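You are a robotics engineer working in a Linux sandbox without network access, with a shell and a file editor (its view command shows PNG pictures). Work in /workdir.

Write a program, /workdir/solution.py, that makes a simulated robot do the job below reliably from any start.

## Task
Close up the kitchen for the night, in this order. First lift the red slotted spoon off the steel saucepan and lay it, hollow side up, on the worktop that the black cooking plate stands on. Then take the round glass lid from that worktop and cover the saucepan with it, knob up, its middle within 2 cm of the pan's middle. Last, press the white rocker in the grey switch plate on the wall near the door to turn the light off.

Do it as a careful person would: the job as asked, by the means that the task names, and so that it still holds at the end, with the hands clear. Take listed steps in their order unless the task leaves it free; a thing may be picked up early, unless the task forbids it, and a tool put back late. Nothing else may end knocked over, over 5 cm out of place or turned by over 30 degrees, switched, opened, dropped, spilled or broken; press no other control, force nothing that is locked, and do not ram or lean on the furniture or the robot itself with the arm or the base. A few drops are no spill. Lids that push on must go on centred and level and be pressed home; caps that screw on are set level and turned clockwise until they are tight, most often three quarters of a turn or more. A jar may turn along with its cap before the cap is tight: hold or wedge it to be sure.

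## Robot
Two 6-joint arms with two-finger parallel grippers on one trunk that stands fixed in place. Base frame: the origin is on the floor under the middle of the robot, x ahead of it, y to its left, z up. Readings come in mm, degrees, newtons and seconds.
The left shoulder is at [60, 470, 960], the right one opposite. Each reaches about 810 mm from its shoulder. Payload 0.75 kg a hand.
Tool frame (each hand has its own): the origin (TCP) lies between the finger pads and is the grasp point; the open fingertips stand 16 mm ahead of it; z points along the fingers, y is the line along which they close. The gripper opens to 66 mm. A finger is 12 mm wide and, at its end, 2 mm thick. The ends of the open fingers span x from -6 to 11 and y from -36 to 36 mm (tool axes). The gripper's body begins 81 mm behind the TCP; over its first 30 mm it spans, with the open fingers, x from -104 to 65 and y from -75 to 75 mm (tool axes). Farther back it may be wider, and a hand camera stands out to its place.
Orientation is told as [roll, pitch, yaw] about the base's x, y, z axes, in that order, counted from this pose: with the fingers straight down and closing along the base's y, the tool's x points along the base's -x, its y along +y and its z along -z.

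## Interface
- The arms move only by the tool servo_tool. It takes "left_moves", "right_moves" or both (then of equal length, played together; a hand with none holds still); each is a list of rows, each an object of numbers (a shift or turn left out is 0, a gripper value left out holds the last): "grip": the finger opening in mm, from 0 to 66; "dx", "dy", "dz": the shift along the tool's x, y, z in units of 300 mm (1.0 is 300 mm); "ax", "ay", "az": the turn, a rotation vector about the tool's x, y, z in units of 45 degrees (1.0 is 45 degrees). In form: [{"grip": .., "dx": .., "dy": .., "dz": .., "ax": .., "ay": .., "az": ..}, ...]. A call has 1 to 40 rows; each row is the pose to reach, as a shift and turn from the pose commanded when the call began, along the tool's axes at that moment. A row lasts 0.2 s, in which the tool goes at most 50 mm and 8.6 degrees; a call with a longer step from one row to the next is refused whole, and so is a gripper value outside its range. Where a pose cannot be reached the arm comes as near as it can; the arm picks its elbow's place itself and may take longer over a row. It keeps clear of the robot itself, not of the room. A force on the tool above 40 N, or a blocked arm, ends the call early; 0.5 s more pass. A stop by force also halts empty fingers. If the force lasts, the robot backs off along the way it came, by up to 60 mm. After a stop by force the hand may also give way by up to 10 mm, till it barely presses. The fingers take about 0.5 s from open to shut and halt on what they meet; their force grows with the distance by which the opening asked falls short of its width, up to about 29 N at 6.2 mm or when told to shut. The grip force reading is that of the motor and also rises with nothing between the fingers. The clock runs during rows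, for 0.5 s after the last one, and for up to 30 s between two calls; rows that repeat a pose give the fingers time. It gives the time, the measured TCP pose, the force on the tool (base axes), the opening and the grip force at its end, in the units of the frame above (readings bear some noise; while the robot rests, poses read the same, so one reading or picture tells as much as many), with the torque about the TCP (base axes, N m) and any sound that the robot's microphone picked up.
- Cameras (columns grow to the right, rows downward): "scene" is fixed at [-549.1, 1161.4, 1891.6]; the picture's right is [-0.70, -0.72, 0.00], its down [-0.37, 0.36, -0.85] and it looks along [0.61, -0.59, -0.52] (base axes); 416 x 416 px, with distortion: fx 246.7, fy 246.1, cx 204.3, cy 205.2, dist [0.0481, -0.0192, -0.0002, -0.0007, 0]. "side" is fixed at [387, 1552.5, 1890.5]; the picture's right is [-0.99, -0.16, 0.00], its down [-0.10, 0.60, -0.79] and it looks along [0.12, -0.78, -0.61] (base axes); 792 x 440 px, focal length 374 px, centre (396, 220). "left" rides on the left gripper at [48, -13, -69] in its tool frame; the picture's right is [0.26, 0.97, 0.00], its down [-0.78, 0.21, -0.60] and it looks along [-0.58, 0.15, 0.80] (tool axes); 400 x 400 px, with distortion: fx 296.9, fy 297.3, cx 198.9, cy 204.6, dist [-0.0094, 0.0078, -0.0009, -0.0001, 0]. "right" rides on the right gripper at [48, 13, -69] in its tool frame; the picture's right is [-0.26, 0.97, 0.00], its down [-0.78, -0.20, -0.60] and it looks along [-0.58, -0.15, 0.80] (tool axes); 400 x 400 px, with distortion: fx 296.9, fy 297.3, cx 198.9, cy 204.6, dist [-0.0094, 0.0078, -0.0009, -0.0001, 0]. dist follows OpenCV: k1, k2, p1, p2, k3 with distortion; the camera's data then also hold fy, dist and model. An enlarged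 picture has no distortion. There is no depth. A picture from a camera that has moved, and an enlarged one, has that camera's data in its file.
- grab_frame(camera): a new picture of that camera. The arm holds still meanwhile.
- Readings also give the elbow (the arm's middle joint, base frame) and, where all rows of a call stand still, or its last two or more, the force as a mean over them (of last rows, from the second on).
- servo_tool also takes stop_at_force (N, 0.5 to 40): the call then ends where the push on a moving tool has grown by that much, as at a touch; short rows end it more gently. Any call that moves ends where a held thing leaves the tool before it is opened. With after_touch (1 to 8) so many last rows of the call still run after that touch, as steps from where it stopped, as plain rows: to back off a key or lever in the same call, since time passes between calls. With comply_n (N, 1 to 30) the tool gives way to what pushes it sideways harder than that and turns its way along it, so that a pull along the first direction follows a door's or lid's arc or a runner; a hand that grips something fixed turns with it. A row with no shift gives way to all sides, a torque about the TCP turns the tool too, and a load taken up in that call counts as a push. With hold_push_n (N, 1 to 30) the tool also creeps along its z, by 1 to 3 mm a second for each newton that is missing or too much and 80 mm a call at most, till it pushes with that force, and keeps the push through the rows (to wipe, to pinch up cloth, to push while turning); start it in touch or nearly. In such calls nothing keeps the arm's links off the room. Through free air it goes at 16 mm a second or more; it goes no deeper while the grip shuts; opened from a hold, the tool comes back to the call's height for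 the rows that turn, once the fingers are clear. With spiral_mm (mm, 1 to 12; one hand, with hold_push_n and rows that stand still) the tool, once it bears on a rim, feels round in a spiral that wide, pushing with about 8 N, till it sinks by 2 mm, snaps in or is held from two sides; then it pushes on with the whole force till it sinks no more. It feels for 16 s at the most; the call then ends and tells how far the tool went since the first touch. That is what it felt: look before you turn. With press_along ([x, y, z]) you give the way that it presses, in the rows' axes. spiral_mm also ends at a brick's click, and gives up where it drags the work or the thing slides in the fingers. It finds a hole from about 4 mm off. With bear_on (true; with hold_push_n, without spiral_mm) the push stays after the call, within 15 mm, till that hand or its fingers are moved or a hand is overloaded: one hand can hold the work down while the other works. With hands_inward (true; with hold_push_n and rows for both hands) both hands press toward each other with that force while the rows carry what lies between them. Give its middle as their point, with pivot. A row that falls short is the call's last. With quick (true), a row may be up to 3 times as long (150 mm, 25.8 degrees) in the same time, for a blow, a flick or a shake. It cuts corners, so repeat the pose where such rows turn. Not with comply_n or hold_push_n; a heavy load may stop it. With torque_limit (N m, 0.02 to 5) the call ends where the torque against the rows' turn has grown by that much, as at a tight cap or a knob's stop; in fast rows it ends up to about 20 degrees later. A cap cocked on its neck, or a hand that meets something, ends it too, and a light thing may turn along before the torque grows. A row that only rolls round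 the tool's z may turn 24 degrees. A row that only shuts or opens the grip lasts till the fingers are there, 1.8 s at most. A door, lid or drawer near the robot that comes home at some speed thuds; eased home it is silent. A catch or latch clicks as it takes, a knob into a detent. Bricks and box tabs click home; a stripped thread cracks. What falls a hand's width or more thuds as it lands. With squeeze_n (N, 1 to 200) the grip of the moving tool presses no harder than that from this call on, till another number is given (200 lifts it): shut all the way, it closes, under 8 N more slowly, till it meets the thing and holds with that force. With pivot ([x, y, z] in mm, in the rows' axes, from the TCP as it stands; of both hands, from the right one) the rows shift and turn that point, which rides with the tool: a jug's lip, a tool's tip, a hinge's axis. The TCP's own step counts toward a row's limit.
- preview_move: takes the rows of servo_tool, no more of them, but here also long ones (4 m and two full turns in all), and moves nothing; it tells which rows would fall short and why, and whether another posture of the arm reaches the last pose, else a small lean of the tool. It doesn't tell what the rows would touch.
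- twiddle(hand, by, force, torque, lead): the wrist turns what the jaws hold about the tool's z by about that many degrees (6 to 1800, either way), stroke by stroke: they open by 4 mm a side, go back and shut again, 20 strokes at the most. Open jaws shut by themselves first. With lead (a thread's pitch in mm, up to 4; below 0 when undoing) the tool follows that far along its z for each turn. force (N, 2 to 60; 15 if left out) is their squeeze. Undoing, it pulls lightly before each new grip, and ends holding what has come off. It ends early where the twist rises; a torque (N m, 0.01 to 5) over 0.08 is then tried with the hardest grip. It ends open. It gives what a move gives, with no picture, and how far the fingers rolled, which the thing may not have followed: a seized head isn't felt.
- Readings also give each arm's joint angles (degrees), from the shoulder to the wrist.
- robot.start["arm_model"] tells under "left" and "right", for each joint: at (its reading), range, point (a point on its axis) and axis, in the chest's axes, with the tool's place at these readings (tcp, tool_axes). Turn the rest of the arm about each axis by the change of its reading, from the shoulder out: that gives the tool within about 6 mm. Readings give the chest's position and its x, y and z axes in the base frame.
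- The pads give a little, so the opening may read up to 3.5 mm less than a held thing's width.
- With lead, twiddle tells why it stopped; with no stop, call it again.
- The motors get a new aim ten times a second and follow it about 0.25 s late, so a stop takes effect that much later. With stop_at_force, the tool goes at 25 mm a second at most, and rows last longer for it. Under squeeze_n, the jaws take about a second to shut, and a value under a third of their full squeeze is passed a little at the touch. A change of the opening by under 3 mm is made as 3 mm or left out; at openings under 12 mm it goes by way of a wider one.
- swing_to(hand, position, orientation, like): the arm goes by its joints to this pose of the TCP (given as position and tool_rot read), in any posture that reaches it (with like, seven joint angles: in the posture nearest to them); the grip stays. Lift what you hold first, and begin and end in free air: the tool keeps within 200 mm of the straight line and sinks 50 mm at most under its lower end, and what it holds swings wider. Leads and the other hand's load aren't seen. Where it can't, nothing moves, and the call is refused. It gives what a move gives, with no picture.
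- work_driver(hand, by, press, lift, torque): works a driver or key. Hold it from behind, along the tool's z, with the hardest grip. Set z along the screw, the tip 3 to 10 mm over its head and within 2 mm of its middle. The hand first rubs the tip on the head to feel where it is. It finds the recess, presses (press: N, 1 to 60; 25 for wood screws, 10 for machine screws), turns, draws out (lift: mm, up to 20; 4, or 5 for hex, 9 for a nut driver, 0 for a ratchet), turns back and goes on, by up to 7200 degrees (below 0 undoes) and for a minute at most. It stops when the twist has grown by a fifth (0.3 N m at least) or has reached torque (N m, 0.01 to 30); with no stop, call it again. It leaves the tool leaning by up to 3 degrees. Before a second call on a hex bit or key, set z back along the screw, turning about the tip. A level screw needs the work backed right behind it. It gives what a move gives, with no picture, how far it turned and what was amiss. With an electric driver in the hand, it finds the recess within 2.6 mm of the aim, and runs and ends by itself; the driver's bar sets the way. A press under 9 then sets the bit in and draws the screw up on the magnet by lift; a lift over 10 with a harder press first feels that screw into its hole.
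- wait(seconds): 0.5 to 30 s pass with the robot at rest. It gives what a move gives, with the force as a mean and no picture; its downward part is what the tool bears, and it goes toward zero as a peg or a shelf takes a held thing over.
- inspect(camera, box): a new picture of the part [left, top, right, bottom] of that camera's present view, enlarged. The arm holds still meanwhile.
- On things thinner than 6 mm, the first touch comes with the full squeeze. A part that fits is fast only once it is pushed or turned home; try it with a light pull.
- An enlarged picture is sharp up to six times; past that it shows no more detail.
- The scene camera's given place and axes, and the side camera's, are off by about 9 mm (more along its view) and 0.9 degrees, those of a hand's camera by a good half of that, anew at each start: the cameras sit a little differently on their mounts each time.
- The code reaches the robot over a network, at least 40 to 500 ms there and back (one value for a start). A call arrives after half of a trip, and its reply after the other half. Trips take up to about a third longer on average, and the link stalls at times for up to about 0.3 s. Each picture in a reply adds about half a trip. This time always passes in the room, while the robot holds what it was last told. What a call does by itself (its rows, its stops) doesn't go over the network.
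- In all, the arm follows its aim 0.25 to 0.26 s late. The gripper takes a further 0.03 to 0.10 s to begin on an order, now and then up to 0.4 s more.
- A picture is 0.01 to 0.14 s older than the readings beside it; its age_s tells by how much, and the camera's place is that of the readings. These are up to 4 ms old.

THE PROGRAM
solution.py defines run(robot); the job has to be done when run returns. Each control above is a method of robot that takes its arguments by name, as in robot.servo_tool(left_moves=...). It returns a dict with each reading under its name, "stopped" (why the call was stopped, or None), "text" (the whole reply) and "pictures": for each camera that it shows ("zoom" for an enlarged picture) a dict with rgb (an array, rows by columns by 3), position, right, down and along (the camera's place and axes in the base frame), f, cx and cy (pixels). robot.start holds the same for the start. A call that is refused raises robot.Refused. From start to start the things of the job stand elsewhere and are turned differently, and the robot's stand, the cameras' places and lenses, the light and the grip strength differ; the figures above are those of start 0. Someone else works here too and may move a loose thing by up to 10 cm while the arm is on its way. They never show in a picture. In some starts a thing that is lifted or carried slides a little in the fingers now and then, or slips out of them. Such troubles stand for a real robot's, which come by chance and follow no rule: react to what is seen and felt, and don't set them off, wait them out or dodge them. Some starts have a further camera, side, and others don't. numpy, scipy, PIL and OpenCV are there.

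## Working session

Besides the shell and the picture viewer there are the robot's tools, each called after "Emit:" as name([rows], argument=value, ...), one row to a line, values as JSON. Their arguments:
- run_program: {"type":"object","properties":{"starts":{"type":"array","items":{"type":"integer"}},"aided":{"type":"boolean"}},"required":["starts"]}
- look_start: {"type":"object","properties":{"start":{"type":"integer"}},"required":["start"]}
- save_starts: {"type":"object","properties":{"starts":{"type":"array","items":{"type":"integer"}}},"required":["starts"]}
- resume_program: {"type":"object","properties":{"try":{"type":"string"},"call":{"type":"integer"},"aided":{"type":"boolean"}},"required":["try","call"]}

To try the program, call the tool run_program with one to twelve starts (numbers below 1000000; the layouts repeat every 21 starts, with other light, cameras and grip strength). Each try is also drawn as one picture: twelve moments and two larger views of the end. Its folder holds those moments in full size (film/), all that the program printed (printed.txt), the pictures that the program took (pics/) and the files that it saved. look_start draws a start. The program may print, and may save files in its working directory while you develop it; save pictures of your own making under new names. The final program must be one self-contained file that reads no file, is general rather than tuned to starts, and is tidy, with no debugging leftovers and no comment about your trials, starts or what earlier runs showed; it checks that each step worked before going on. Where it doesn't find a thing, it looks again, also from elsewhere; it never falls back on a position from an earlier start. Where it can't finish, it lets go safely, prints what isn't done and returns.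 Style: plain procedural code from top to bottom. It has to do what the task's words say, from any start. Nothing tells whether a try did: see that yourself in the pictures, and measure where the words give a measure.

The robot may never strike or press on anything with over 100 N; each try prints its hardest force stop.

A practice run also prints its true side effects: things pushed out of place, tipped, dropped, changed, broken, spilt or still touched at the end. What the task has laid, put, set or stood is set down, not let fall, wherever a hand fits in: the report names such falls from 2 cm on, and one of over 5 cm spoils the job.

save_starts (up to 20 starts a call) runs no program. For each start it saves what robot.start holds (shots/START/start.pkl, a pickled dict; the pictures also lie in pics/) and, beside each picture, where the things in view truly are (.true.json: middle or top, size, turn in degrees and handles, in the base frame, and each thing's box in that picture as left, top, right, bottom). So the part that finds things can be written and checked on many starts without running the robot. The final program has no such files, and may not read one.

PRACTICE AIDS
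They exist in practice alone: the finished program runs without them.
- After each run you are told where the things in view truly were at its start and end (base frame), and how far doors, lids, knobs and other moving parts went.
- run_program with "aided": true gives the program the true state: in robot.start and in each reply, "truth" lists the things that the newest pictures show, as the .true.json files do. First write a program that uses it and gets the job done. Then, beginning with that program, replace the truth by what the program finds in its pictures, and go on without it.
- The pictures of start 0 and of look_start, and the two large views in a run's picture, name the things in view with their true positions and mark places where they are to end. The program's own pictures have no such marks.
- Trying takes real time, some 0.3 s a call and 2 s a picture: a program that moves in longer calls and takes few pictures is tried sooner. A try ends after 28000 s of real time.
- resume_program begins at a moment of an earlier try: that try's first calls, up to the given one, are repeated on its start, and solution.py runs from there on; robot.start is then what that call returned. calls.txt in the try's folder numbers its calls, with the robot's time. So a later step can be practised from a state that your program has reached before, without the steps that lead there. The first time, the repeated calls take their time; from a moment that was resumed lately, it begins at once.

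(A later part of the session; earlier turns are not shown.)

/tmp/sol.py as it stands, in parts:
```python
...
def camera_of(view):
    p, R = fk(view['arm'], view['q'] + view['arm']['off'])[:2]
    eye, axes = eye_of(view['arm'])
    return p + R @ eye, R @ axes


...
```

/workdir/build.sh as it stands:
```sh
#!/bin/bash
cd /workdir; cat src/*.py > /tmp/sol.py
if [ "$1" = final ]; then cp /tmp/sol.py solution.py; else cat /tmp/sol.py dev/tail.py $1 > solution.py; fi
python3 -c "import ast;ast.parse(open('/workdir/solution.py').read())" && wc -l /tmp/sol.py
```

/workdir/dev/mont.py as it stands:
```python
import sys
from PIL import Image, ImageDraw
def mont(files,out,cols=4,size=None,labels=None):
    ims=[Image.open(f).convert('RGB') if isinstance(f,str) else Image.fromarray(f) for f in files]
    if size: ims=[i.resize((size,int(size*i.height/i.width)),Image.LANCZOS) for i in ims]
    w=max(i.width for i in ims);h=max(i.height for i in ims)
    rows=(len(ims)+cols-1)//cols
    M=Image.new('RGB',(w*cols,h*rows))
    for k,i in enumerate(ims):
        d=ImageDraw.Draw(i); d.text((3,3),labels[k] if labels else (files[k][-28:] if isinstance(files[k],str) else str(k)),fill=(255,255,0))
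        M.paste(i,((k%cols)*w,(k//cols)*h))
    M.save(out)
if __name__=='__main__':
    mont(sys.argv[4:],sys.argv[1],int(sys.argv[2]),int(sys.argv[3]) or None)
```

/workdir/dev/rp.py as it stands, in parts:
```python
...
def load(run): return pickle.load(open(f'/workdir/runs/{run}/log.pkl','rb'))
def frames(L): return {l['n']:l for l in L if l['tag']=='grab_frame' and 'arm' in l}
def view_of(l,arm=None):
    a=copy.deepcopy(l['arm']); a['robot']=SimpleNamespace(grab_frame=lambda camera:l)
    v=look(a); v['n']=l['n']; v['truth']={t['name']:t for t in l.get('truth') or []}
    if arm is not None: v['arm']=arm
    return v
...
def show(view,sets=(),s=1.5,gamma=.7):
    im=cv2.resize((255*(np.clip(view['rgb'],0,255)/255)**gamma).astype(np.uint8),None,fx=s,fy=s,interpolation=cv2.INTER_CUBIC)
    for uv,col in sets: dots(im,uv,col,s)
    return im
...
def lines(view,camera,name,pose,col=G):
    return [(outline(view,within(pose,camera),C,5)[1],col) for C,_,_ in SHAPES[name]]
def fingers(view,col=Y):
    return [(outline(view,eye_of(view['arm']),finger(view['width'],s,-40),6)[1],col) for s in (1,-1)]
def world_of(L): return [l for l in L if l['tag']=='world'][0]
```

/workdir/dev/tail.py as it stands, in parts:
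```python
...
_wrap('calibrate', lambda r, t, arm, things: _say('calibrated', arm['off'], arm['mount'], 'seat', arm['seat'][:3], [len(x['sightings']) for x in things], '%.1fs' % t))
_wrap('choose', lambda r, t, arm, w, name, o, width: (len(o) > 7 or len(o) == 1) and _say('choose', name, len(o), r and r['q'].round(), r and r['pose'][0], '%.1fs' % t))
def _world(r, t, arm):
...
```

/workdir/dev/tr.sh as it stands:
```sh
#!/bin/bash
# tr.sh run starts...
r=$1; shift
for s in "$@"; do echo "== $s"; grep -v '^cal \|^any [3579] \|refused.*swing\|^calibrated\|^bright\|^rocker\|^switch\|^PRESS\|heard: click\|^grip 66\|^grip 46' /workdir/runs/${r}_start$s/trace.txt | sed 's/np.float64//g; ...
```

Emit:
run_program(starts=[8,15,16,17,18,19,20], aided=true)

```text
start 8: the program ran to its end; ended at 74 s after 24 calls; force stops 0; side effects: none; picture: runs/022_start8/film.png
truly, at the start (base frame, mm): slotted spoon middle [690.0, 544.0, 1078.0], turned 149.0 degrees; right sink unit worktop top [688.0, 678.0, 910.0], turned -90.0 degrees; saucepan lid middle [565.0, 934.0, 939.0], turned -5.0 degrees; saucepan middle [697.0, 477.0, 1024.0], turned -71.0 degrees; light switch rocker middle [100.0, -635.0, 1243.0], turned to 7.0 degrees (shut -7.0, open 7.0); induction plate heat dial middle [497.0, 420.0, 947.0], turned to 210.0 degrees (shut 210.0, open 0.0); induction plate middle [673.0, 500.0, 942.0], turned -90.0 degrees
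truly, at the end (base frame, mm): slotted spoon middle [690.0, 544.0, 1078.0], turned 149.0 degrees; right sink unit worktop top [688.0, 678.0, 910.0], turned -90.0 degrees; saucepan lid middle [565.0, 934.0, 939.0], turned -5.0 degrees; saucepan middle [697.0, 477.0, 1024.0], turned -71.0 degrees; light switch rocker middle [100.0, -635.0, 1243.0], turned to 7.0 degrees (shut -7.0, open 7.0); induction plate middle [673.0, 500.0, 942.0], turned -90.0 degrees; induction plate heat dial middle [497.0, 420.0, 947.0], turned to 210.0 degrees (shut 210.0, open 0.0); induction plate cord middle [926.0, 669.0, 945.0]; induction plate plug middle [979.0, 700.0, 1080.0], turned -90.0 degrees; top sink unit drawer middle [625.0, 621.0, 787.0], slid to 0.0 (shut 0.0, open 475.0)
truly, parts that move: light switch rocker turns from -7 (shut) to 7 (open) degrees: 7 at the start, 7 to 7 on the way, 7 at the end; induction plate heat dial turns from 210 (shut) to 0 (open) degrees: 210 at the start, 210 to 210 on the way, 210 at the end; top sink unit drawer slides from 0 (shut) to 475 (open) mm: 0 at the start, 0 to 0 on the way, 0 at the end
ine 1043, in pick_up
    plan = choose(arm, world, name, [(0, (p, plan['pose'][1]))], OPENING[name], graze=12)
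  File "solution.py", line 1324, in g
    t = time.process_time(); r = f(*a, **k); after(r, time.process_time() - t, *a, **k); return r
                                             ~~~~~^^^^^^^^^^^^^^^^^^^^^^^^^^^^^^^^^^^^^
TypeError: <lambda>() got an unexpected keyword argument 'graze'

start 15: the program ran to its end; ended at 65 s after 24 calls; force stops 0; side effects: none; picture: runs/022_start15/film.png
truly, at the start (base frame, mm): slotted spoon middle [603.0, 489.0, 1078.0], turned 69.0 degrees; right sink unit worktop top [588.0, 678.0, 910.0], turned -90.0 degrees; saucepan lid middle [394.0, 937.0, 939.0], turned 163.0 degrees; saucepan middle [538.0, 471.0, 1024.0], turned -151.0 degrees; light switch rocker middle [0.0, -635.0, 1243.0], turned to 7.0 degrees (shut -7.0, open 7.0); induction plate heat dial middle [397.0, 420.0, 947.0], turned to 210.0 degrees (shut 210.0, open 0.0); induction plate middle [573.0, 500.0, 942.0], turned -90.0 degrees
truly, at the end (base frame, mm): slotted spoon middle [603.0, 489.0, 1078.0], turned 69.0 degrees; right sink unit worktop top [588.0, 678.0, 910.0], turned -90.0 degrees; saucepan lid middle [394.0, 937.0, 939.0], turned 163.0 degrees; saucepan middle [538.0, 471.0, 1024.0], turned -151.0 degrees; light switch rocker middle [0.0, -635.0, 1243.0], turned to 7.0 degrees (shut -7.0, open 7.0); induction plate middle [573.0, 500.0, 942.0], turned -90.0 degrees; induction plate heat dial middle [397.0, 420.0, 947.0], turned to 210.0 degrees (shut 210.0, open 0.0); top sink unit drawer middle [525.0, 621.0, 787.0], slid to 0.0 (shut 0.0, open 475.0); induction plate cord middle [826.0, 669.0, 945.0]; induction plate plug middle [879.0, 700.0, 1080.0], turned -90.0 degrees
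truly, parts that move: light switch rocker turns from -7 (shut) to 7 (open) degrees: 7 at the start, 7 to 7 on the way, 7 at the end; induction plate heat dial turns from 210 (shut) to 0 (open) degrees: 210 at the start, 210 to 210 on the way, 210 at the end; top sink unit drawer slides from 0 (shut) to 475 (open) mm: 0 at the start, 0 to 0 on the way, 0 at the end
ine 1043, in pick_up
    plan = choose(arm, world, name, [(0, (p, plan['pose'][1]))], OPENING[name], graze=12)
  File "solution.py", line 1324, in g
    t = time.process_time(); r = f(*a, **k); after(r, time.process_time() - t, *a, **k); return r
                                             ~~~~~^^^^^^^^^^^^^^^^^^^^^^^^^^^^^^^^^^^^^
TypeError: <lambda>() got an unexpected keyword argument 'graze'

start 16: the program ran to its end; ended at 73 s after 24 calls; force stops 0; side effects: none; picture: runs/022_start16/film.png
truly, at the start (base frame, mm): slotted spoon middle [644.0, 401.0, 1078.0], turned 10.0 degrees; right sink unit worktop top [638.0, 628.0, 910.0], turned -90.0 degrees; saucepan lid middle [494.0, 841.0, 939.0], turned 14.0 degrees; saucepan middle [595.0, 446.0, 1024.0], turned 150.0 degrees; light switch rocker middle [50.0, -685.0, 1243.0], turned to 7.0 degrees (shut -7.0, open 7.0); induction plate heat dial middle [447.0, 370.0, 947.0], turned to 210.0 degrees (shut 210.0, open 0.0); induction plate middle [623.0, 450.0, 942.0], turned -90.0 degrees
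truly, at the end (base frame, mm): slotted spoon middle [644.0, 401.0, 1078.0], turned 10.0 degrees; right sink unit worktop top [638.0, 628.0, 910.0], turned -90.0 degrees; saucepan lid middle [494.0, 841.0, 939.0], turned 14.0 degrees; saucepan middle [595.0, 446.0, 1024.0], turned 150.0 degrees; light switch rocker middle [50.0, -685.0, 1243.0], turned to 7.0 degrees (shut -7.0, open 7.0); induction plate heat dial middle [447.0, 370.0, 947.0], turned to 210.0 degrees (shut 210.0, open 0.0); induction plate middle [623.0, 450.0, 942.0], turned -90.0 degrees; top sink unit drawer middle [575.0, 571.0, 787.0], slid to 0.0 (shut 0.0, open 475.0)
truly, parts that move: light switch rocker turns from -7 (shut) to 7 (open) degrees: 7 at the start, 7 to 7 on the way, 7 at the end; induction plate heat dial turns from 210 (shut) to 0 (open) degrees: 210 at the start, 210 to 210 on the way, 210 at the end; top sink unit drawer slides from 0 (shut) to 475 (open) mm: 0 at the start, 0 to 0 on the way, 0 at the end
ine 1043, in pick_up
    plan = choose(arm, world, name, [(0, (p, plan['pose'][1]))], OPENING[name], graze=12)
  File "solution.py", line 1324, in g
    t = time.process_time(); r = f(*a, **k); after(r, time.process_time() - t, *a, **k); return r
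                                             ~~~~~^^^^^^^^^^^^^^^^^^^^^^^^^^^^^^^^^^^^^
TypeError: <lambda>() got an unexpected keyword argument 'graze'

start 17: the program ran to its end; ended at 74 s after 23 calls; force stops 0; side effects: none; picture: runs/022_start17/film.png
truly, at the start (base frame, mm): slotted spoon middle [688.0, 358.0, 1078.0], turned 42.0 degrees; right sink unit worktop top [688.0, 578.0, 910.0], turned -90.0 degrees; saucepan lid middle [508.0, 883.0, 939.0], turned 27.0 degrees; saucepan middle [623.0, 371.0, 1024.0], turned -178.0 degrees; light switch rocker middle [100.0, -735.0, 1243.0], turned to 7.0 degrees (shut -7.0, open 7.0); induction plate heat dial middle [497.0, 320.0, 947.0], turned to 210.0 degrees (shut 210.0, open 0.0); induction plate middle [673.0, 400.0, 942.0], turned -90.0 degrees
truly, at the end (base frame, mm): slotted spoon middle [688.0, 358.0, 1078.0], turned 42.0 degrees; right sink unit worktop top [688.0, 578.0, 910.0], turned -90.0 degrees; saucepan lid middle [508.0, 883.0, 939.0], turned 27.0 degrees; saucepan middle [623.0, 371.0, 1024.0], turned -178.0 degrees; light switch rocker middle [100.0, -735.0, 1243.0], turned to 7.0 degrees (shut -7.0, open 7.0); induction plate heat dial middle [497.0, 320.0, 947.0], turned to 210.0 degrees (shut 210.0, open 0.0); induction plate middle [673.0, 400.0, 942.0], turned -90.0 degrees; top sink unit drawer middle [625.0, 521.0, 787.0], slid to 0.0 (shut 0.0, open 475.0)
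truly, parts that move: light switch rocker turns from -7 (shut) to 7 (open) degrees: 7 at the start, 7 to 7 on the way, 7 at the end; induction plate heat dial turns from 210 (shut) to 0 (open) degrees: 210 at the start, 210 to 210 on the way, 210 at the end; top sink unit drawer slides from 0 (shut) to 475 (open) mm: 0 at the start, 0 to 0 on the way, 0 at the end
ine 1043, in pick_up
    plan = choose(arm, world, name, [(0, (p, plan['pose'][1]))], OPENING[name], graze=12)
  File "solution.py", line 1324, in g
    t = time.process_time(); r = f(*a, **k); after(r, time.process_time() - t, *a, **k); return r
                                             ~~~~~^^^^^^^^^^^^^^^^^^^^^^^^^^^^^^^^^^^^^
TypeError: <lambda>() got an unexpected keyword argument 'graze'

start 18: the program ran to its end; ended at 74 s after 24 calls; force stops 0; side effects: none; picture: runs/022_start18/film.png
truly, at the start (base frame, mm): slotted spoon middle [511.0, 453.0, 1078.0], turned -68.0 degrees; right sink unit worktop top [588.0, 678.0, 910.0], turned -90.0 degrees; saucepan lid middle [474.0, 806.0, 939.0], turned 83.0 degrees; saucepan middle [546.0, 510.0, 1024.0], turned 72.0 degrees; light switch rocker middle [0.0, -635.0, 1243.0], turned to 7.0 degrees (shut -7.0, open 7.0); induction plate heat dial middle [397.0, 420.0, 947.0], turned to 210.0 degrees (shut 210.0, open 0.0); induction plate middle [573.0, 500.0, 942.0], turned -90.0 degrees
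truly, at the end (base frame, mm): slotted spoon middle [511.0, 453.0, 1078.0], turned -68.0 degrees; right sink unit worktop top [588.0, 678.0, 910.0], turned -90.0 degrees; saucepan lid middle [474.0, 806.0, 939.0], turned 83.0 degrees; saucepan middle [546.0, 510.0, 1024.0], turned 72.0 degrees; light switch rocker middle [0.0, -635.0, 1243.0], turned to 7.0 degrees (shut -7.0, open 7.0); induction plate middle [573.0, 500.0, 942.0], turned -90.0 degrees; induction plate heat dial middle [397.0, 420.0, 947.0], turned to 210.0 degrees (shut 210.0, open 0.0); top sink unit drawer middle [525.0, 621.0, 787.0], slid to 0.0 (shut 0.0, open 475.0); induction plate cord middle [826.0, 669.0, 945.0]; induction plate plug middle [879.0, 700.0, 1080.0], turned -90.0 degrees
truly, parts that move: light switch rocker turns from -7 (shut) to 7 (open) degrees: 7 at the start, 7 to 7 on the way, 7 at the end; induction plate heat dial turns from 210 (shut) to 0 (open) degrees: 210 at the start, 210 to 210 on the way, 210 at the end; top sink unit drawer slides from 0 (shut) to 475 (open) mm: 0 at the start, 0 to 0 on the way, 0 at the end
ine 1043, in pick_up
    plan = choose(arm, world, name, [(0, (p, plan['pose'][1]))], OPENING[name], graze=12)
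  File "solution.py", line 1324, in g
    t = time.process_time(); r = f(*a, **k); after(r, time.process_time() - t, *a, **k); return r
                                             ~~~~~^^^^^^^^^^^^^^^^^^^^^^^^^^^^^^^^^^^^^
TypeError: <lambda>() got an unexpected keyword argument 'graze'

start 19: the program ran to its end; ended at 68 s after 24 calls; force stops 0; side effects: none; picture: runs/022_start19/film.png
truly, at the start (base frame, mm): slotted spoon middle [612.0, 516.0, 1078.0], turned 93.0 degrees; right sink unit worktop top [588.0, 678.0, 910.0], turned -90.0 degrees; saucepan lid middle [466.0, 843.0, 939.0], turned 149.0 degrees; saucepan middle [560.0, 473.0, 1024.0], turned -128.0 degrees; light switch rocker middle [0.0, -635.0, 1243.0], turned to 7.0 degrees (shut -7.0, open 7.0); induction plate heat dial middle [397.0, 420.0, 947.0], turned to 210.0 degrees (shut 210.0, open 0.0); induction plate middle [573.0, 500.0, 942.0], turned -90.0 degrees
truly, at the end (base frame, mm): slotted spoon middle [612.0, 516.0, 1078.0], turned 93.0 degrees; right sink unit worktop top [588.0, 678.0, 910.0], turned -90.0 degrees; saucepan lid middle [466.0, 843.0, 939.0], turned 149.0 degrees; saucepan middle [560.0, 473.0, 1024.0], turned -128.0 degrees; light switch rocker middle [0.0, -635.0, 1243.0], turned to 7.0 degrees (shut -7.0, open 7.0); induction plate middle [573.0, 500.0, 942.0], turned -90.0 degrees; induction plate heat dial middle [397.0, 420.0, 947.0], turned to 210.0 degrees (shut 210.0, open 0.0); induction plate cord middle [826.0, 669.0, 945.0]; top sink unit drawer middle [525.0, 621.0, 787.0], slid to 0.0 (shut 0.0, open 475.0); induction plate plug middle [879.0, 700.0, 1080.0], turned -90.0 degrees
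truly, parts that move: light switch rocker turns from -7 (shut) to 7 (open) degrees: 7 at the start, 7 to 7 on the way, 7 at the end; induction plate heat dial turns from 210 (shut) to 0 (open) degrees: 210 at the start, 210 to 210 on the way, 210 at the end; top sink unit drawer slides from 0 (shut) to 475 (open) mm: 0 at the start, 0 to 0 on the way, 0 at the end
ine 1043, in pick_up
    plan = choose(arm, world, name, [(0, (p, plan['pose'][1]))], OPENING[name], graze=12)
  File "solution.py", line 1324, in g
    t = time.process_time(); r = f(*a, **k); after(r, time.process_time() - t, *a, **k); return r
                                             ~~~~~^^^^^^^^^^^^^^^^^^^^^^^^^^^^^^^^^^^^^
TypeError: <lambda>() got an unexpected keyword argument 'graze'

start 20: the program ran to its end; ended at 70 s after 24 calls; force stops 0; side effects: none; picture: runs/022_start20/film.png
truly, at the start (base frame, mm): slotted spoon middle [550.0, 532.0, 1078.0], turned 134.0 degrees; right sink unit worktop top [588.0, 678.0, 910.0], turned -90.0 degrees; saucepan lid middle [431.0, 863.0, 939.0], turned -162.0 degrees; saucepan middle [540.0, 466.0, 1024.0], turned -86.0 degrees; light switch rocker middle [0.0, -635.0, 1243.0], turned to 7.0 degrees (shut -7.0, open 7.0); induction plate heat dial middle [397.0, 420.0, 947.0], turned to 210.0 degrees (shut 210.0, open 0.0); induction plate middle [573.0, 500.0, 942.0], turned -90.0 degrees
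truly, at the end (base frame, mm): slotted spoon middle [550.0, 532.0, 1078.0], turned 134.0 degrees; right sink unit worktop top [588.0, 678.0, 910.0], turned -90.0 degrees; saucepan lid middle [431.0, 863.0, 939.0], turned -162.0 degrees; saucepan middle [540.0, 466.0, 1024.0], turned -86.0 degrees; light switch rocker middle [0.0, -635.0, 1243.0], turned to 7.0 degrees (shut -7.0, open 7.0); induction plate middle [573.0, 500.0, 942.0], turned -90.0 degrees; induction plate heat dial middle [397.0, 420.0, 947.0], turned to 210.0 degrees (shut 210.0, open 0.0); induction plate cord middle [826.0, 669.0, 945.0]; top sink unit drawer middle [525.0, 621.0, 787.0], slid to 0.0 (shut 0.0, open 475.0); induction plate plug middle [879.0, 700.0, 1080.0], turned -90.0 degrees
truly, parts that move: light switch rocker turns from -7 (shut) to 7 (open) degrees: 7 at the start, 7 to 7 on the way, 7 at the end; induction plate heat dial turns from 210 (shut) to 0 (open) degrees: 210 at the start, 210 to 210 on the way, 210 at the end; top sink unit drawer slides from 0 (shut) to 475 (open) mm: 0 at the start, 0 to 0 on the way, 0 at the end
ine 1043, in pick_up
    plan = choose(arm, world, name, [(0, (p, plan['pose'][1]))], OPENING[name], graze=12)
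  File "solution.py", line 1324, in g
    t = time.process_time(); r = f(*a, **k); after(r, time.process_time() - t, *a, **k); return r
                                             ~~~~~^^^^^^^^^^^^^^^^^^^^^^^^^^^^^^^^^^^^^
TypeError: <lambda>() got an unexpected keyword argument 'graze'
```

```bash
cd /workdir; sed -i 's/lambda r, t, arm, w, name, o, width: /lambda r, t, arm, w, name, o, width, **k: /' dev/tail.py; ./build.sh; python3 -c "import solution"; python3 -m pyflakes /tmp/sol.py 2>&1 | head -3
```

```text
1292 /tmp/sol.py
python3.13: No module named pyflakes
```

Emit:
run_program(starts=[8,15,16,17,18,19,20], aided=true)

```text
start 8: the program ran to its end; ended at 203 s after 101 calls; force stops 0; side effects: none; picture: runs/023_start8/film.png
truly, at the start (base frame, mm): slotted spoon middle [690.0, 544.0, 1078.0], turned 149.0 degrees; right sink unit worktop top [688.0, 678.0, 910.0], turned -90.0 degrees; saucepan lid middle [565.0, 934.0, 939.0], turned -5.0 degrees; saucepan middle [697.0, 477.0, 1024.0], turned -71.0 degrees; light switch rocker middle [100.0, -635.0, 1243.0], turned to 7.0 degrees (shut -7.0, open 7.0); induction plate heat dial middle [497.0, 420.0, 947.0], turned to 210.0 degrees (shut 210.0, open 0.0); induction plate middle [673.0, 500.0, 942.0], turned -90.0 degrees
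truly, at the end (base frame, mm): slotted spoon middle [572.0, 767.0, 922.0], turned -177.0 degrees; right sink unit worktop top [688.0, 678.0, 910.0], turned -90.0 degrees; saucepan lid middle [670.0, 556.0, 1090.0], turned -40.0 degrees; saucepan middle [697.0, 477.0, 1024.0], turned -71.0 degrees; light switch rocker middle [100.0, -635.0, 1243.0], turned to -6.9 degrees (shut -7.0, open 7.0); induction plate middle [673.0, 500.0, 942.0], turned -90.0 degrees; induction plate heat dial middle [497.0, 420.0, 947.0], turned to 210.0 degrees (shut 210.0, open 0.0)
truly, parts that move: light switch rocker turns from -7 (shut) to 7 (open) degrees: 7 at the start, -6.9 to 7 on the way, -6.9 at the end; induction plate heat dial turns from 210 (shut) to 0 (open) degrees: 210 at the start, 210 to 210 on the way, 210 at the end; top sink unit drawer slides from 0 (shut) to 475 (open) mm: 0 at the start, 0 to 0 on the way, 0 at the end; second sink unit drawer slides from 0 (shut) to 475 (open) mm: 0 at the start, 0 to 0 on the way, 0 at the end
Done: the spoon lies on the worktop, the lid is on the pan and the light is off.

start 15: the program ran to its end; ended at 181 s after 89 calls; force stops 0; side effects: none; picture: runs/023_start15/film.png
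truly, at the start (base frame, mm): slotted spoon middle [603.0, 489.0, 1078.0], turned 69.0 degrees; right sink unit worktop top [588.0, 678.0, 910.0], turned -90.0 degrees; saucepan lid middle [394.0, 937.0, 939.0], turned 163.0 degrees; saucepan middle [538.0, 471.0, 1024.0], turned -151.0 degrees; light switch rocker middle [0.0, -635.0, 1243.0], turned to 7.0 degrees (shut -7.0, open 7.0); induction plate heat dial middle [397.0, 420.0, 947.0], turned to 210.0 degrees (shut 210.0, open 0.0); induction plate middle [573.0, 500.0, 942.0], turned -90.0 degrees
truly, at the end (base frame, mm): slotted spoon middle [490.0, 727.0, 922.0], turned 9.0 degrees; right sink unit worktop top [588.0, 678.0, 910.0], turned -90.0 degrees; saucepan lid middle [612.0, 512.0, 1090.0], turned 114.0 degrees; saucepan middle [539.0, 471.0, 1024.0], turned -151.0 degrees; light switch rocker middle [0.0, -635.0, 1243.0], turned to -6.9 degrees (shut -7.0, open 7.0); induction plate middle [573.0, 500.0, 942.0], turned -90.0 degrees; induction plate heat dial middle [397.0, 420.0, 947.0], turned to 210.0 degrees (shut 210.0, open 0.0); induction plate plug middle [879.0, 700.0, 1080.0], turned -90.0 degrees
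truly, parts that move: light switch rocker turns from -7 (shut) to 7 (open) degrees: 7 at the start, -6.9 to 7 on the way, -6.9 at the end; induction plate heat dial turns from 210 (shut) to 0 (open) degrees: 210 at the start, 210 to 210 on the way, 210 at the end; top sink unit drawer slides from 0 (shut) to 475 (open) mm: 0 at the start, 0 to 0 on the way, 0 at the end; second sink unit drawer slides from 0 (shut) to 475 (open) mm: 0 at the start, 0 to 0 on the way, 0 at the end
Done: the spoon lies on the worktop, the lid is on the pan and the light is off.

start 16: the program ran to its end; ended at 209 s after 93 calls; force stops 0; side effects: none; picture: runs/023_start16/film.png
truly, at the start (base frame, mm): slotted spoon middle [644.0, 401.0, 1078.0], turned 10.0 degrees; right sink unit worktop top [638.0, 628.0, 910.0], turned -90.0 degrees; saucepan lid middle [494.0, 841.0, 939.0], turned 14.0 degrees; saucepan middle [595.0, 446.0, 1024.0], turned 150.0 degrees; light switch rocker middle [50.0, -685.0, 1243.0], turned to 7.0 degrees (shut -7.0, open 7.0); induction plate heat dial middle [447.0, 370.0, 947.0], turned to 210.0 degrees (shut 210.0, open 0.0); induction plate middle [623.0, 450.0, 942.0], turned -90.0 degrees
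truly, at the end (base frame, mm): slotted spoon middle [549.0, 688.0, 922.0], turned 9.0 degrees; right sink unit worktop top [638.0, 628.0, 910.0], turned -90.0 degrees; saucepan lid middle [667.0, 405.0, 1090.0], turned -32.0 degrees; saucepan middle [595.0, 446.0, 1024.0], turned 150.0 degrees; light switch rocker middle [50.0, -685.0, 1243.0], turned to -6.9 degrees (shut -7.0, open 7.0); induction plate heat dial middle [447.0, 370.0, 947.0], turned to 210.0 degrees (shut 210.0, open 0.0); induction plate middle [623.0, 450.0, 942.0], turned -90.0 degrees; top sink unit drawer middle [575.0, 571.0, 787.0], slid to 0.0 (shut 0.0, open 475.0)
truly, parts that move: light switch rocker turns from -7 (shut) to 7 (open) degrees: 7 at the start, -6.9 to 7 on the way, -6.9 at the end; induction plate heat dial turns from 210 (shut) to 0 (open) degrees: 210 at the start, 210 to 210 on the way, 210 at the end; top sink unit drawer slides from 0 (shut) to 475 (open) mm: 0 at the start, 0 to 0 on the way, 0 at the end; second sink unit drawer slides from 0 (shut) to 475 (open) mm: 0 at the start, 0 to 0 on the way, 0 at the end
Done: the spoon lies on the worktop, the lid is on the pan and the light is off.

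start 17: the program ran to its end; ended at 312 s after 130 calls; force stops 0; side effects: none; picture: runs/023_start17/film.png
truly, at the start (base frame, mm): slotted spoon middle [688.0, 358.0, 1078.0], turned 42.0 degrees; right sink unit worktop top [688.0, 578.0, 910.0], turned -90.0 degrees; saucepan lid middle [508.0, 883.0, 939.0], turned 27.0 degrees; saucepan middle [623.0, 371.0, 1024.0], turned -178.0 degrees; light switch rocker middle [100.0, -735.0, 1243.0], turned to 7.0 degrees (shut -7.0, open 7.0); induction plate heat dial middle [497.0, 320.0, 947.0], turned to 210.0 degrees (shut 210.0, open 0.0); induction plate middle [673.0, 400.0, 942.0], turned -90.0 degrees
truly, at the end (base frame, mm): slotted spoon middle [572.0, 686.0, 922.0], turned 39.0 degrees; right sink unit worktop top [688.0, 578.0, 910.0], turned -90.0 degrees; saucepan lid middle [711.0, 375.0, 1094.0], turned -23.0 degrees; saucepan middle [623.0, 371.0, 1024.0], turned -178.0 degrees; light switch rocker middle [100.0, -735.0, 1243.0], turned to -7.0 degrees (shut -7.0, open 7.0); induction plate middle [673.0, 400.0, 942.0], turned -90.0 degrees; induction plate heat dial middle [497.0, 320.0, 947.0], turned to 210.0 degrees (shut 210.0, open 0.0)
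truly, parts that move: light switch rocker turns from -7 (shut) to 7 (open) degrees: 7 at the start, -7 to 7 on the way, -7 at the end; induction plate heat dial turns from 210 (shut) to 0 (open) degrees: 210 at the start, 210 to 210 on the way, 210 at the end; top sink unit drawer slides from 0 (shut) to 475 (open) mm: 0 at the start, 0 to 0 on the way, 0 at the end; second sink unit drawer slides from 0 (shut) to 475 (open) mm: 0 at the start, 0 to 0 on the way, 0 at the end
Done: the spoon lies on the worktop, the lid is on the pan and the light is off.

start 18: the program ran to its end; ended at 203 s after 98 calls; force stops 0; side effects: none; picture: runs/023_start18/film.png
truly, at the start (base frame, mm): slotted spoon middle [511.0, 453.0, 1078.0], turned -68.0 degrees; right sink unit worktop top [588.0, 678.0, 910.0], turned -90.0 degrees; saucepan lid middle [474.0, 806.0, 939.0], turned 83.0 degrees; saucepan middle [546.0, 510.0, 1024.0], turned 72.0 degrees; light switch rocker middle [0.0, -635.0, 1243.0], turned to 7.0 degrees (shut -7.0, open 7.0); induction plate heat dial middle [397.0, 420.0, 947.0], turned to 210.0 degrees (shut 210.0, open 0.0); induction plate middle [573.0, 500.0, 942.0], turned -90.0 degrees
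truly, at the end (base frame, mm): slotted spoon middle [342.0, 604.0, 922.0], turned -88.0 degrees; right sink unit worktop top [588.0, 678.0, 910.0], turned -90.0 degrees; saucepan lid middle [529.0, 426.0, 1091.0], turned 40.0 degrees; saucepan middle [554.0, 505.0, 1024.0], turned 71.0 degrees; light switch rocker middle [0.0, -635.0, 1243.0], turned to -6.9 degrees (shut -7.0, open 7.0); induction plate heat dial middle [397.0, 420.0, 947.0], turned to 210.0 degrees (shut 210.0, open 0.0); induction plate middle [573.0, 500.0, 942.0], turned -90.0 degrees
truly, parts that move: light switch rocker turns from -7 (shut) to 7 (open) degrees: 7 at the start, -6.9 to 7 on the way, -6.9 at the end; induction plate heat dial turns from 210 (shut) to 0 (open) degrees: 210 at the start, 210 to 210 on the way, 210 at the end; top sink unit drawer slides from 0 (shut) to 475 (open) mm: 0 at the start, 0 to 0 on the way, 0 at the end; second sink unit drawer slides from 0 (shut) to 475 (open) mm: 0 at the start, 0 to 0 on the way, 0 at the end
Done: the spoon lies on the worktop, the lid is on the pan and the light is off.

start 19: the program ran to its end; ended at 194 s after 95 calls; force stops 0; side effects: none; picture: runs/023_start19/film.png
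truly, at the start (base frame, mm): slotted spoon middle [612.0, 516.0, 1078.0], turned 93.0 degrees; right sink unit worktop top [588.0, 678.0, 910.0], turned -90.0 degrees; saucepan lid middle [466.0, 843.0, 939.0], turned 149.0 degrees; saucepan middle [560.0, 473.0, 1024.0], turned -128.0 degrees; light switch rocker middle [0.0, -635.0, 1243.0], turned to 7.0 degrees (shut -7.0, open 7.0); induction plate heat dial middle [397.0, 420.0, 947.0], turned to 210.0 degrees (shut 210.0, open 0.0); induction plate middle [573.0, 500.0, 942.0], turned -90.0 degrees
truly, at the end (base frame, mm): slotted spoon middle [604.0, 876.0, 922.0], turned 104.0 degrees; right sink unit worktop top [588.0, 678.0, 910.0], turned -90.0 degrees; saucepan lid middle [612.0, 539.0, 1091.0], turned 113.0 degrees; saucepan middle [560.0, 473.0, 1024.0], turned -128.0 degrees; light switch rocker middle [0.0, -635.0, 1243.0], turned to -6.9 degrees (shut -7.0, open 7.0); induction plate middle [573.0, 500.0, 942.0], turned -90.0 degrees; induction plate heat dial middle [397.0, 420.0, 947.0], turned to 210.0 degrees (shut 210.0, open 0.0); induction plate plug middle [879.0, 700.0, 1080.0], turned -90.0 degrees
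truly, parts that move: light switch rocker turns from -7 (shut) to 7 (open) degrees: 7 at the start, -6.9 to 7 on the way, -6.9 at the end; induction plate heat dial turns from 210 (shut) to 0 (open) degrees: 210 at the start, 210 to 210 on the way, 210 at the end; top sink unit drawer slides from 0 (shut) to 475 (open) mm: 0 at the start, 0 to 0 on the way, 0 at the end; second sink unit drawer slides from 0 (shut) to 475 (open) mm: 0 at the start, 0 to 0 on the way, 0 at the end
Done: the spoon lies on the worktop, the lid is on the pan and the light is off.

start 20: the program ran to its end; ended at 279 s after 127 calls; force stops 0; side effects: none; picture: runs/023_start20/film.png
truly, at the start (base frame, mm): slotted spoon middle [550.0, 532.0, 1078.0], turned 134.0 degrees; right sink unit worktop top [588.0, 678.0, 910.0], turned -90.0 degrees; saucepan lid middle [431.0, 863.0, 939.0], turned -162.0 degrees; saucepan middle [540.0, 466.0, 1024.0], turned -86.0 degrees; light switch rocker middle [0.0, -635.0, 1243.0], turned to 7.0 degrees (shut -7.0, open 7.0); induction plate heat dial middle [397.0, 420.0, 947.0], turned to 210.0 degrees (shut 210.0, open 0.0); induction plate middle [573.0, 500.0, 942.0], turned -90.0 degrees
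truly, at the end (base frame, mm): slotted spoon middle [474.0, 727.0, 922.0], turned -170.0 degrees; right sink unit worktop top [588.0, 678.0, 910.0], turned -90.0 degrees; saucepan lid middle [533.0, 549.0, 1091.0], turned 153.0 degrees; saucepan middle [540.0, 466.0, 1024.0], turned -86.0 degrees; light switch rocker middle [0.0, -635.0, 1243.0], turned to -6.9 degrees (shut -7.0, open 7.0); induction plate middle [573.0, 500.0, 942.0], turned -90.0 degrees; induction plate heat dial middle [397.0, 420.0, 947.0], turned to 210.0 degrees (shut 210.0, open 0.0)
truly, parts that move: light switch rocker turns from -7 (shut) to 7 (open) degrees: 7 at the start, -6.9 to 7 on the way, -6.9 at the end; induction plate heat dial turns from 210 (shut) to 0 (open) degrees: 210 at the start, 210 to 210 on the way, 210 at the end; top sink unit drawer slides from 0 (shut) to 475 (open) mm: 0 at the start, 0 to 0 on the way, 0 at the end; second sink unit drawer slides from 0 (shut) to 475 (open) mm: 0 at the start, 0 to 0 on the way, 0 at the end
Done: the spoon lies on the worktop, the lid is on the pan and the light is off.
```

```bash
cd /workdir; W=160 dev/tr.sh 023 17 18 20 | grep -v '^choose'
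```

```text
== 17
world {'pan': (([ 708.1, 371.6, 1064.4]), -179), 'lid': (([511.1, 881.2, 918.7]), 0), 'spoon': (([ 690.7, 356.3, 1074.3]), 41)} true [([ 705.9, 373.9, 1064. ]),
near 23 spoon 12 sc0.79 n126 [6 6 9] p[ 685.7 351.5 1075.6] sl1.2 d [-4.9 -4.8 1.3] true [ 688. 358. 1073.]
grip 40 -> 40.0 tcp [ 583.8 290.6 1119.6]
grip 0 -> 22.4 tcp [ 608.3 284.2 1074.6]
held 28 spoon sc0.59 n108 [3 6 7] p[-94.6 -2.5 44.1] sl143.0 w 22.4 change [-1.4 -0.7 1.3] [ 6. -0.1 -0.2] slant now 4.8 true tilt 3
held 31 spoon sc0.67 n116 [4 6 8] p[-97.1 -2. 46.9] sl141.7 w 22.4 change [-2.4 0.5 2.8] [ 1.2 0.7 -0. ] slant now 1.2 true tilt 3
grip 38 -> 37.6 tcp [484.8 620.9 938.6]
any 40 spoon sc0.93 n118 [8 9 9] p[574.8 685.4 921. ] sl18.1 OK true [572. 686. 917.] 2.0s
SPOON OK [574.8 685.4 921. ] {'name': 'slotted spoon', 'centre': [572.0, 686.0, 922.0], 'size': [324.0, 66.0, 23.0], 'yaw': 39.0, 'tilt': 16, 'foot_top_z': [901
near 43 lid 12 sc0.70 n163 [9 6 7] p[509.8 879.5 917.6] sl0.2 d [-1.3 -1.7 -1.1] true [508. 883. 919.]
grip 0 -> 38.4 tcp [507.1 879. 959.5]
held 50 lid sc0.62 n143 [7 6 3 5] p[29.5 0.7 29.9] sl130.4 w 38.4 change [-1.4 1.6 0.9] [0.1 0.1 0. ] slant now 1.3 true tilt 1
held 54 lid sc0.69 n183 [7 6 4 9] p[32. 0.2 27. ] sl131.4 w 38.4 change [ 2.5 -0.6 -2.9] [ 0.8 -0.7 -0. ] slant now 1.0 true tilt 0
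near 54 pan 12 sc0.77 n133 [9 9] p[ 709.1 372.1 1065.2] sl0.2 d [1. 0.5 0.8] true [ 705.9 373.9 1064. ]
any 63 lid sc0.88 n198 [7 9 8] p[ 714.3 372.4 1071.2] sl2.4 OK true [ 711. 374. 1074.] 0.5s
near 67 lid 12 sc0.69 n160 [8 8 6] p[ 709.5 373.2 1071.6] sl3.4 d [-4.8 0.7 0.4] true [ 711. 374. 1074.]
grip 0 -> 40.0 tcp [ 705.9 373.1 1115.2]
any 77 lid sc0.89 n202 [7 9 8] p[ 714.7 372.4 1070.9] sl2.4 OK true [ 711. 374. 1074.] 0.5s
SLID HOME
near 80 lid 12 sc0.69 n155 [9 7 6] p[ 709.9 373.2 1071.6] sl3.5 d [-4.8 0.8 0.7] true [ 711. 374. 1074.]
grip 0 -> 40.0 tcp [ 706.5 373. 1116.3]
any 91 lid sc0.88 n206 [8 9 8] p[ 714.6 373. 1071.2] sl2.5 OK true [ 711. 375. 1074.] 0.5s
SLID HOME
LID OK [5.5 0.9 5.9] slant 2.5 true [ 5.1 1.1 10. ] 3
grip 0 -> 0.0 tcp [ 122.5 -674.1 1267.3]
== 18
world {'pan': (([ 524.3, 441.8, 1064.8]), 74), 'lid': (([473.5, 816. , 918.2]), 0), 'spoon': (([ 515.8, 461.6, 1075.1]), -68)} true [([ 520.4, 431.1, 1064. ]), 
near 24 spoon 12 sc0.83 n135 [7 6 8] p[ 512.4 470.6 1079.3] sl1.4 d [-3.3 9. 4.3] true [ 511. 453. 1073.]
near 28 spoon 12 sc0.80 n118 [8 5 7] p[ 517.8 457.5 1073.9] sl1.5 d [ 5.4 -13. -5.4] true [ 511. 453. 1073.]
near 30 spoon 12 sc0.87 n138 [7 7 9] p[ 514.9 465. 1074.8] sl0.3 d [-2.9 7.5 0.9] true [ 511. 453. 1073.]
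grip 40 -> 40.1 tcp [ 497. 517. 1127.8]
grip 0 -> 18.4 tcp [ 494.5 505.7 1083.2]
held 37 spoon sc0.80 n132 [6 6 9] p[-43.8 0.3 17.9] sl165.1 w 18.4 change [ 3.7 0. -2.8] [1. 0.5 1.1] slant now 2.9 true tilt 4
held 40 spoon sc0.84 n142 [7 6 9] p[-47.4 0.9 21.8] sl165.9 w 18.4 change [-3.6 0.6 3.9] [ 0.7 -0.7 0.1] slant now 1.0 true tilt 2
grip 38 -> 38.4 tcp [340.2 665.1 929.3]
any 49 spoon sc0.96 n111 [8 8 9] p[341.3 611.7 920.1] sl1.7 OK true [342. 604. 917.] 1.4s
SPOON OK [341.3 611.7 920.1] {'name': 'slotted spoon', 'centre': [342.0, 604.0, 922.0], 'size': [324.0, 66.0, 23.0], 'yaw': -88.0, 'tilt': 0, 'foot_top_z': [910
near 54 lid 12 sc0.82 n211 [7 9 7] p[472.7 815.8 914.3] sl0.3 d [-0.8 -0.2 -3.9] true [474. 806. 919.]
grip 0 -> 38.2 tcp [473.8 816.2 959.8]
held 59 lid sc0.50 n127 [9 4 6 3] p[17.1 0.4 43. ] sl160.3 w 38.2 change [ 1.1 -0.4 0.1] [ 0.3 -0.2 -0. ] slant now 1.6 true tilt 2
held 61 lid sc0.50 n121 [9 5 5 3] p[17.1 0.3 42.8] sl160.4 w 38.2 change [ 0. -0.1 -0.2] [ 0.1 -0.1 -0. ] slant now 0.6 true tilt 1
near 61 pan 12 sc0.74 n134 [9 9] p[ 531.6 436.8 1064.7] sl0.3 d [ 7.3 -5. -0.1] true [ 527. 426.5 1064. ]
any 71 lid sc0.70 n161 [7 7 8] p[ 531.8 435.7 1068.6] sl0.8 OK true [ 529. 426. 1071.] 0.4s
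LID OK [ 0.1 -1.1 3.9] slant 0.8 true [ 2. -0.5 7. ] 0
grip 0 -> 0.0 tcp [ -0.4 -562.3 1305.9]
== 20
world {'pan': (([ 533.5, 560.3, 1064.8]), -84), 'lid': (([425.1, 870.6, 918.2]), 0), 'spoon': (([ 548.9, 545.4, 1076.1]), 135)} true [([ 534.2, 548.8, 1064. ]),
near 24 spoon 12 sc0.79 n163 [8 7 8] p[ 552.2 544.9 1075.7] sl2.0 d [ 3.3 -0.5 -0.4] true [ 550. 532. 1073.]
grip 40 -> 40.0 tcp [ 582.7 503.5 1114.9]
grip 0 -> 20.0 tcp [ 613.3 484.2 1071.6]
held 31 spoon sc0.67 n128 [8 0 8] p[-85.7 -0.4 -30.5] sl162.2 w 20.0 change [-5.9 0. 2. ] [-7.3 1.4 -0.1] slant now 3.1 true tilt 3
held 34 spoon sc0.66 n133 [6 0 9] p[-80. -1.3 -21.6] sl166.1 w 19.9 change [ 5.7 -0.9 8.9] [-0.8 4.4 -0. ] slant now 4.5 true tilt 6
grip 38 -> 37.8 tcp [554.4 753.4 928.2]
any 44 spoon sc0.96 n115 [8 8 9] p[469.7 736.6 920.4] sl3.4 OK true [474. 727. 917.] 2.2s
SPOON OK [469.7 736.6 920.4] {'name': 'slotted spoon', 'centre': [474.0, 727.0, 922.0], 'size': [324.0, 66.0, 23.0], 'yaw': -170.0, 'tilt': 0, 'foot_top_z': [91
near 49 lid 12 sc0.07 n37 [3 0 1] p[416.5 863. 924. ] sl0.5 d [-8.6 -7.6 5.8] true [514. 886. 919.]
any 51 lid sc0.79 n155 [8 7 7] p[507.1 895. 915.2] sl0.8 OK true [514. 886. 919.] 0.5s
near 53 lid 12 sc0.81 n209 [8 9 6] p[509.4 895.7 917.1] sl0.5 d [2.3 0.7 2. ] true [514. 886. 919.]
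grip 0 -> 37.7 tcp [509.8 893.3 960.5]
held 60 lid sc0.54 n175 [9 5 6 8] p[21.4 -0.6 38.3] sl150.0 w 37.7 change [ 0.8 -2.9 1. ] [ 0.3 -0.2 -0. ] slant now 1.2 true tilt 1
 !! call 61 stopped in row 5 (left hand): the held thing left the tool; the commanded pose is now the measured one []
any 69 lid sc0.33 n55 [3 4 3] p[493.2 392.8 935.8] sl1.2 - true [500. 873. 919.] 0.5s
any 71 lid sc0.31 n38 [5 1 2] p[369.1 315.8 954.7] sl4.1 - true [500. 873. 919.] 0.5s
any 73 lid sc0.32 n73 [0 6 4] p[540.2 564.2 958. ] sl6.3 - true [500. 873. 919.] 0.5s
any 75 lid sc0.83 n117 [8 7 6] p[492.1 878.8 923. ] sl1.5 OK true [500. 873. 919.] 0.5s
LID BAD [ -41.4 318.5 -141.8] slant 1.5 true [ -34.2 324.2 -145. ] 0
near 80 lid 12 sc0.73 n180 [9 7 5] p[494.8 880.7 919. ] sl0.9 d [ 2.6 1.9 -4. ] true [500. 873. 919.]
grip 0 -> 39.4 tcp [494.3 881. 963.8]
held 86 lid sc0.57 n160 [9 5 5 6] p[19.2 -0.7 43.2] sl155.0 w 39.4 change [0.2 0.3 2.6] [1.1 0.5 0. ] slant now 1.9 true tilt 1
held 88 lid sc0.52 n144 [9 5 5 5] p[20.1 -0.5 40.3] sl158.3 w 37.5 change [ 0.9 0.2 -2.9] [ 2.4 -2.3 0. ] slant now 3.3 true tilt 3
near 88 pan 12 sc0.77 n134 [9 9] p[ 534. 560.1 1067.2] sl0.3 d [ 0.5 -0.2 2.3] true [ 534.2 548.8 1064. ]
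held 90 lid sc0.51 n135 [9 6 5 4] p[20.3 -0.5 40.1] sl158.1 w 37.5 change [ 0.2 -0.1 -0.2] [-0.2 0.1 -0. ] slant now 0.5 true tilt 0
near 90 pan 12 sc0.77 n128 [9 9] p[ 533.4 560.2 1067.2] sl0.6 d [-0.6 0.1 0.1] true [ 534.2 548.8 1064. ]
any 99 lid sc0.95 n219 [9 9 9] p[ 532.9 560.9 1068.9] sl0.5 OK true [ 533. 549. 1071.] 0.4s
LID OK [-0.5 0.7 1.7] slant 0.5 true [-1.2 0.2 7. ] 0
grip 0 -> 0.0 tcp [ -5.5 -560.5 1305.9]
```

```bash
cd /workdir; grep choose runs/023_start18/trace.txt | head -6; cat > /tmp/hist.py <<'E'
exec(open('/workdir/dev/rp.py').read())
L=load(sys.argv[1]); a,b=int(sys.argv[2]),int(sys.argv[3])
for l in L:
    if l['tag'] in('servo_tool','grab_frame') and a<=l['n']<=b:
        T={t['name']:t for t in l.get('truth') or []}
        s=' '.join('%s%s y%s t%s'%(k[-5:],np.array(T[k]['centre']).astype(int),T[k].get('yaw'),T[k].get('tilt')) for k in ('saucepan','slotted spoon','saucepan lid') if k in T and k[-3:] in sys.argv[4])
        print(l['n'],l['tag'][:4],len(l['kw'].get('left_moves',[])),np.array(l['left_position']).round(),np.array(l['left_joint angles'])[[3,6]].round(),l['left_gripper_width'],np.array(l['left_ft_force']).round(),s,(l['stopped'] or '')[:18])
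E
python3 /tmp/hist.py 023_start18 22 39 pan,oon
```

```text
choose spoon 10500 [-14.  13.   0.  70.   9.  95. -81.] [ 483.3  541.8 1076.3] 0.3s
choose spoon 1 [-15.  13.   0.  69.   9.  96. -82.] [ 480.3  550.8 1081.9] 0.0s
choose spoon 10500 [-19.  12.   0.  72.  19.  95. -86.] [ 480.   551.3 1081.8] 0.2s
choose spoon 1 [-18.  12.   0.  73.  19.  93. -84.] [ 485.3  538.3 1075.8] 0.0s
choose spoon 10500 [-10.  14.   0.  70.  14.  93. -77.] [ 499.7  502.8 1075.2] 0.3s
choose spoon 1 [-11.  14.   0.  70.  14.  93. -78.] [ 496.8  510.3 1075.5] 0.0s
22 serv 27 [ 477.  537. 1141.] [ 55. -81.] 65.9 [-19.  -5. -14.] cepan[ 546  510 1024] y72.0 t0 spoon[ 511  453 1078] y-68.0 t1 
23 serv 1 [ 478.  541. 1137.] [ 56. -82.] 65.9 [7. 1. 9.] cepan[ 546  510 1024] y72.0 t0 spoon[ 511  453 1078] y-68.0 t1 Traceback (most recent call last):
  File "/tmp/hist.py", line 7, in <module>
    print(l['n'],l['tag'][:4],len(l['kw'].get('left_moves',[])),np.array(l['left_position']).round(),np.array(l['left_joint angles'])[[3,6]].round(),l['left_gripper_width'],np.array(l['left_ft_force']).round(),s,(l['stopped'] or '')[:18])
                                                                         ~^^^^^^^^^^^^^^^^^
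KeyError: 'left_position'
```

```bash
cd /workdir; sed -i "s/l\['tag'\] in('servo_tool','grab_frame')/l['tag']=='servo_tool'/" /tmp/hist.py; python3 /tmp/hist.py 023_start18 25 39 pan,oon; cat > /tmp/a.py <<'E'
exec(open('/workdir/dev/rp.py').read())
L=load('023_start18'); F=frames(L); W=world_of(L)
ims=[]
for n in (24,28,30):
    v=view_of(F[n]); 
    ims.append(show(v,lines(v,camera_of(v),'spoon',W['world']['spoon'])+lines(v,camera_of(v),'pan',W['world']['pan'],B)+fingers(v)))
mont(ims,'/tmp/m.png',3,450)
E
python3 /tmp/a.py; grep calibrated runs/023_start18/trace.txt | tail -1
```

```text
25 serv 2 [ 475.  560. 1137.] [ 58. -86.] 65.9 [16.  6. 11.] cepan[ 546  510 1024] y72.0 t0 spoon[ 511  453 1078] y-68.0 t1 
26 serv 1 [ 473.  559. 1138.] [ 58. -85.] 65.9 [22.  9. 12.] cepan[ 546  510 1024] y72.0 t0 spoon[ 511  453 1078] y-68.0 t1 
27 serv 1 [ 471.  559. 1141.] [ 59. -86.] 65.9 [13.  6.  3.] cepan[ 546  510 1024] y72.0 t0 spoon[ 511  453 1078] y-68.0 t1 
29 serv 2 [ 492.  507. 1134.] [ 56. -77.] 65.9 [-20.  -4. -13.] cepan[ 546  510 1024] y72.0 t0 spoon[ 511  453 1078] y-68.0 t1 
31 serv 4 [ 494.  507. 1134.] [ 56. -77.] 40.1 [-9. -2. -4.] cepan[ 546  510 1024] y72.0 t0 spoon[ 511  453 1078] y-68.0 t1 
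32 serv 9 [ 494.  504. 1090.] [ 70. -80.] 39.5 [16.  8. 23.] cepan[ 546  510 1024] y72.0 t0 spoon[ 511  453 1078] y-68.0 t1 
33 serv 1 [ 493.  502. 1090.] [ 70. -80.] 39.5 [ 5.  8. 17.] cepan[ 545  509 1024] y73.0 t0 spoon[ 512  451 1078] y-67.0 t1 
34 serv 1 [ 493.  502. 1090.] [ 70. -80.] 39.3 [ 3.  8. 23.] cepan[ 545  509 1024] y73.0 t0 spoon[ 512  451 1078] y-67.0 t1 
35 serv 4 [ 492.  495. 1090.] [ 70. -80.] 18.4 [-2.  5. 19.] cepan[ 554  505 1024] y71.0 t0 spoon[ 512  446 1078] y-67.0 t1 
36 serv 6 [ 497.  501. 1105.] [ 61. -78.] 18.4 [-19.  -5. -13.] cepan[ 554  505 1024] y71.0 t0 spoon[ 517  451 1093] y-67.0 t4 
38 serv 21 [342. 651. 972.] [ 104. -134.] 18.4 [4. 3. 5.] cepan[ 554  505 1024] y71.0 t0 spoon[337 599 962] y-87.0 t3 
39 serv 1 [350. 652. 977.] [ 102. -134.] 18.4 [-10.  -8.  -4.] cepan[ 554  505 1024] y71.0 t0 spoon[345 600 967] y-88.0 t2 
calibrated [ 0.9  0.4  0.  -0.  -4.9 -1.1  1.5] [-1.5  6.8 -2.9 -0.   0.  -0. ] seat [-2.3  7.  -2.7] [5, 4, 5] 0.4s
```

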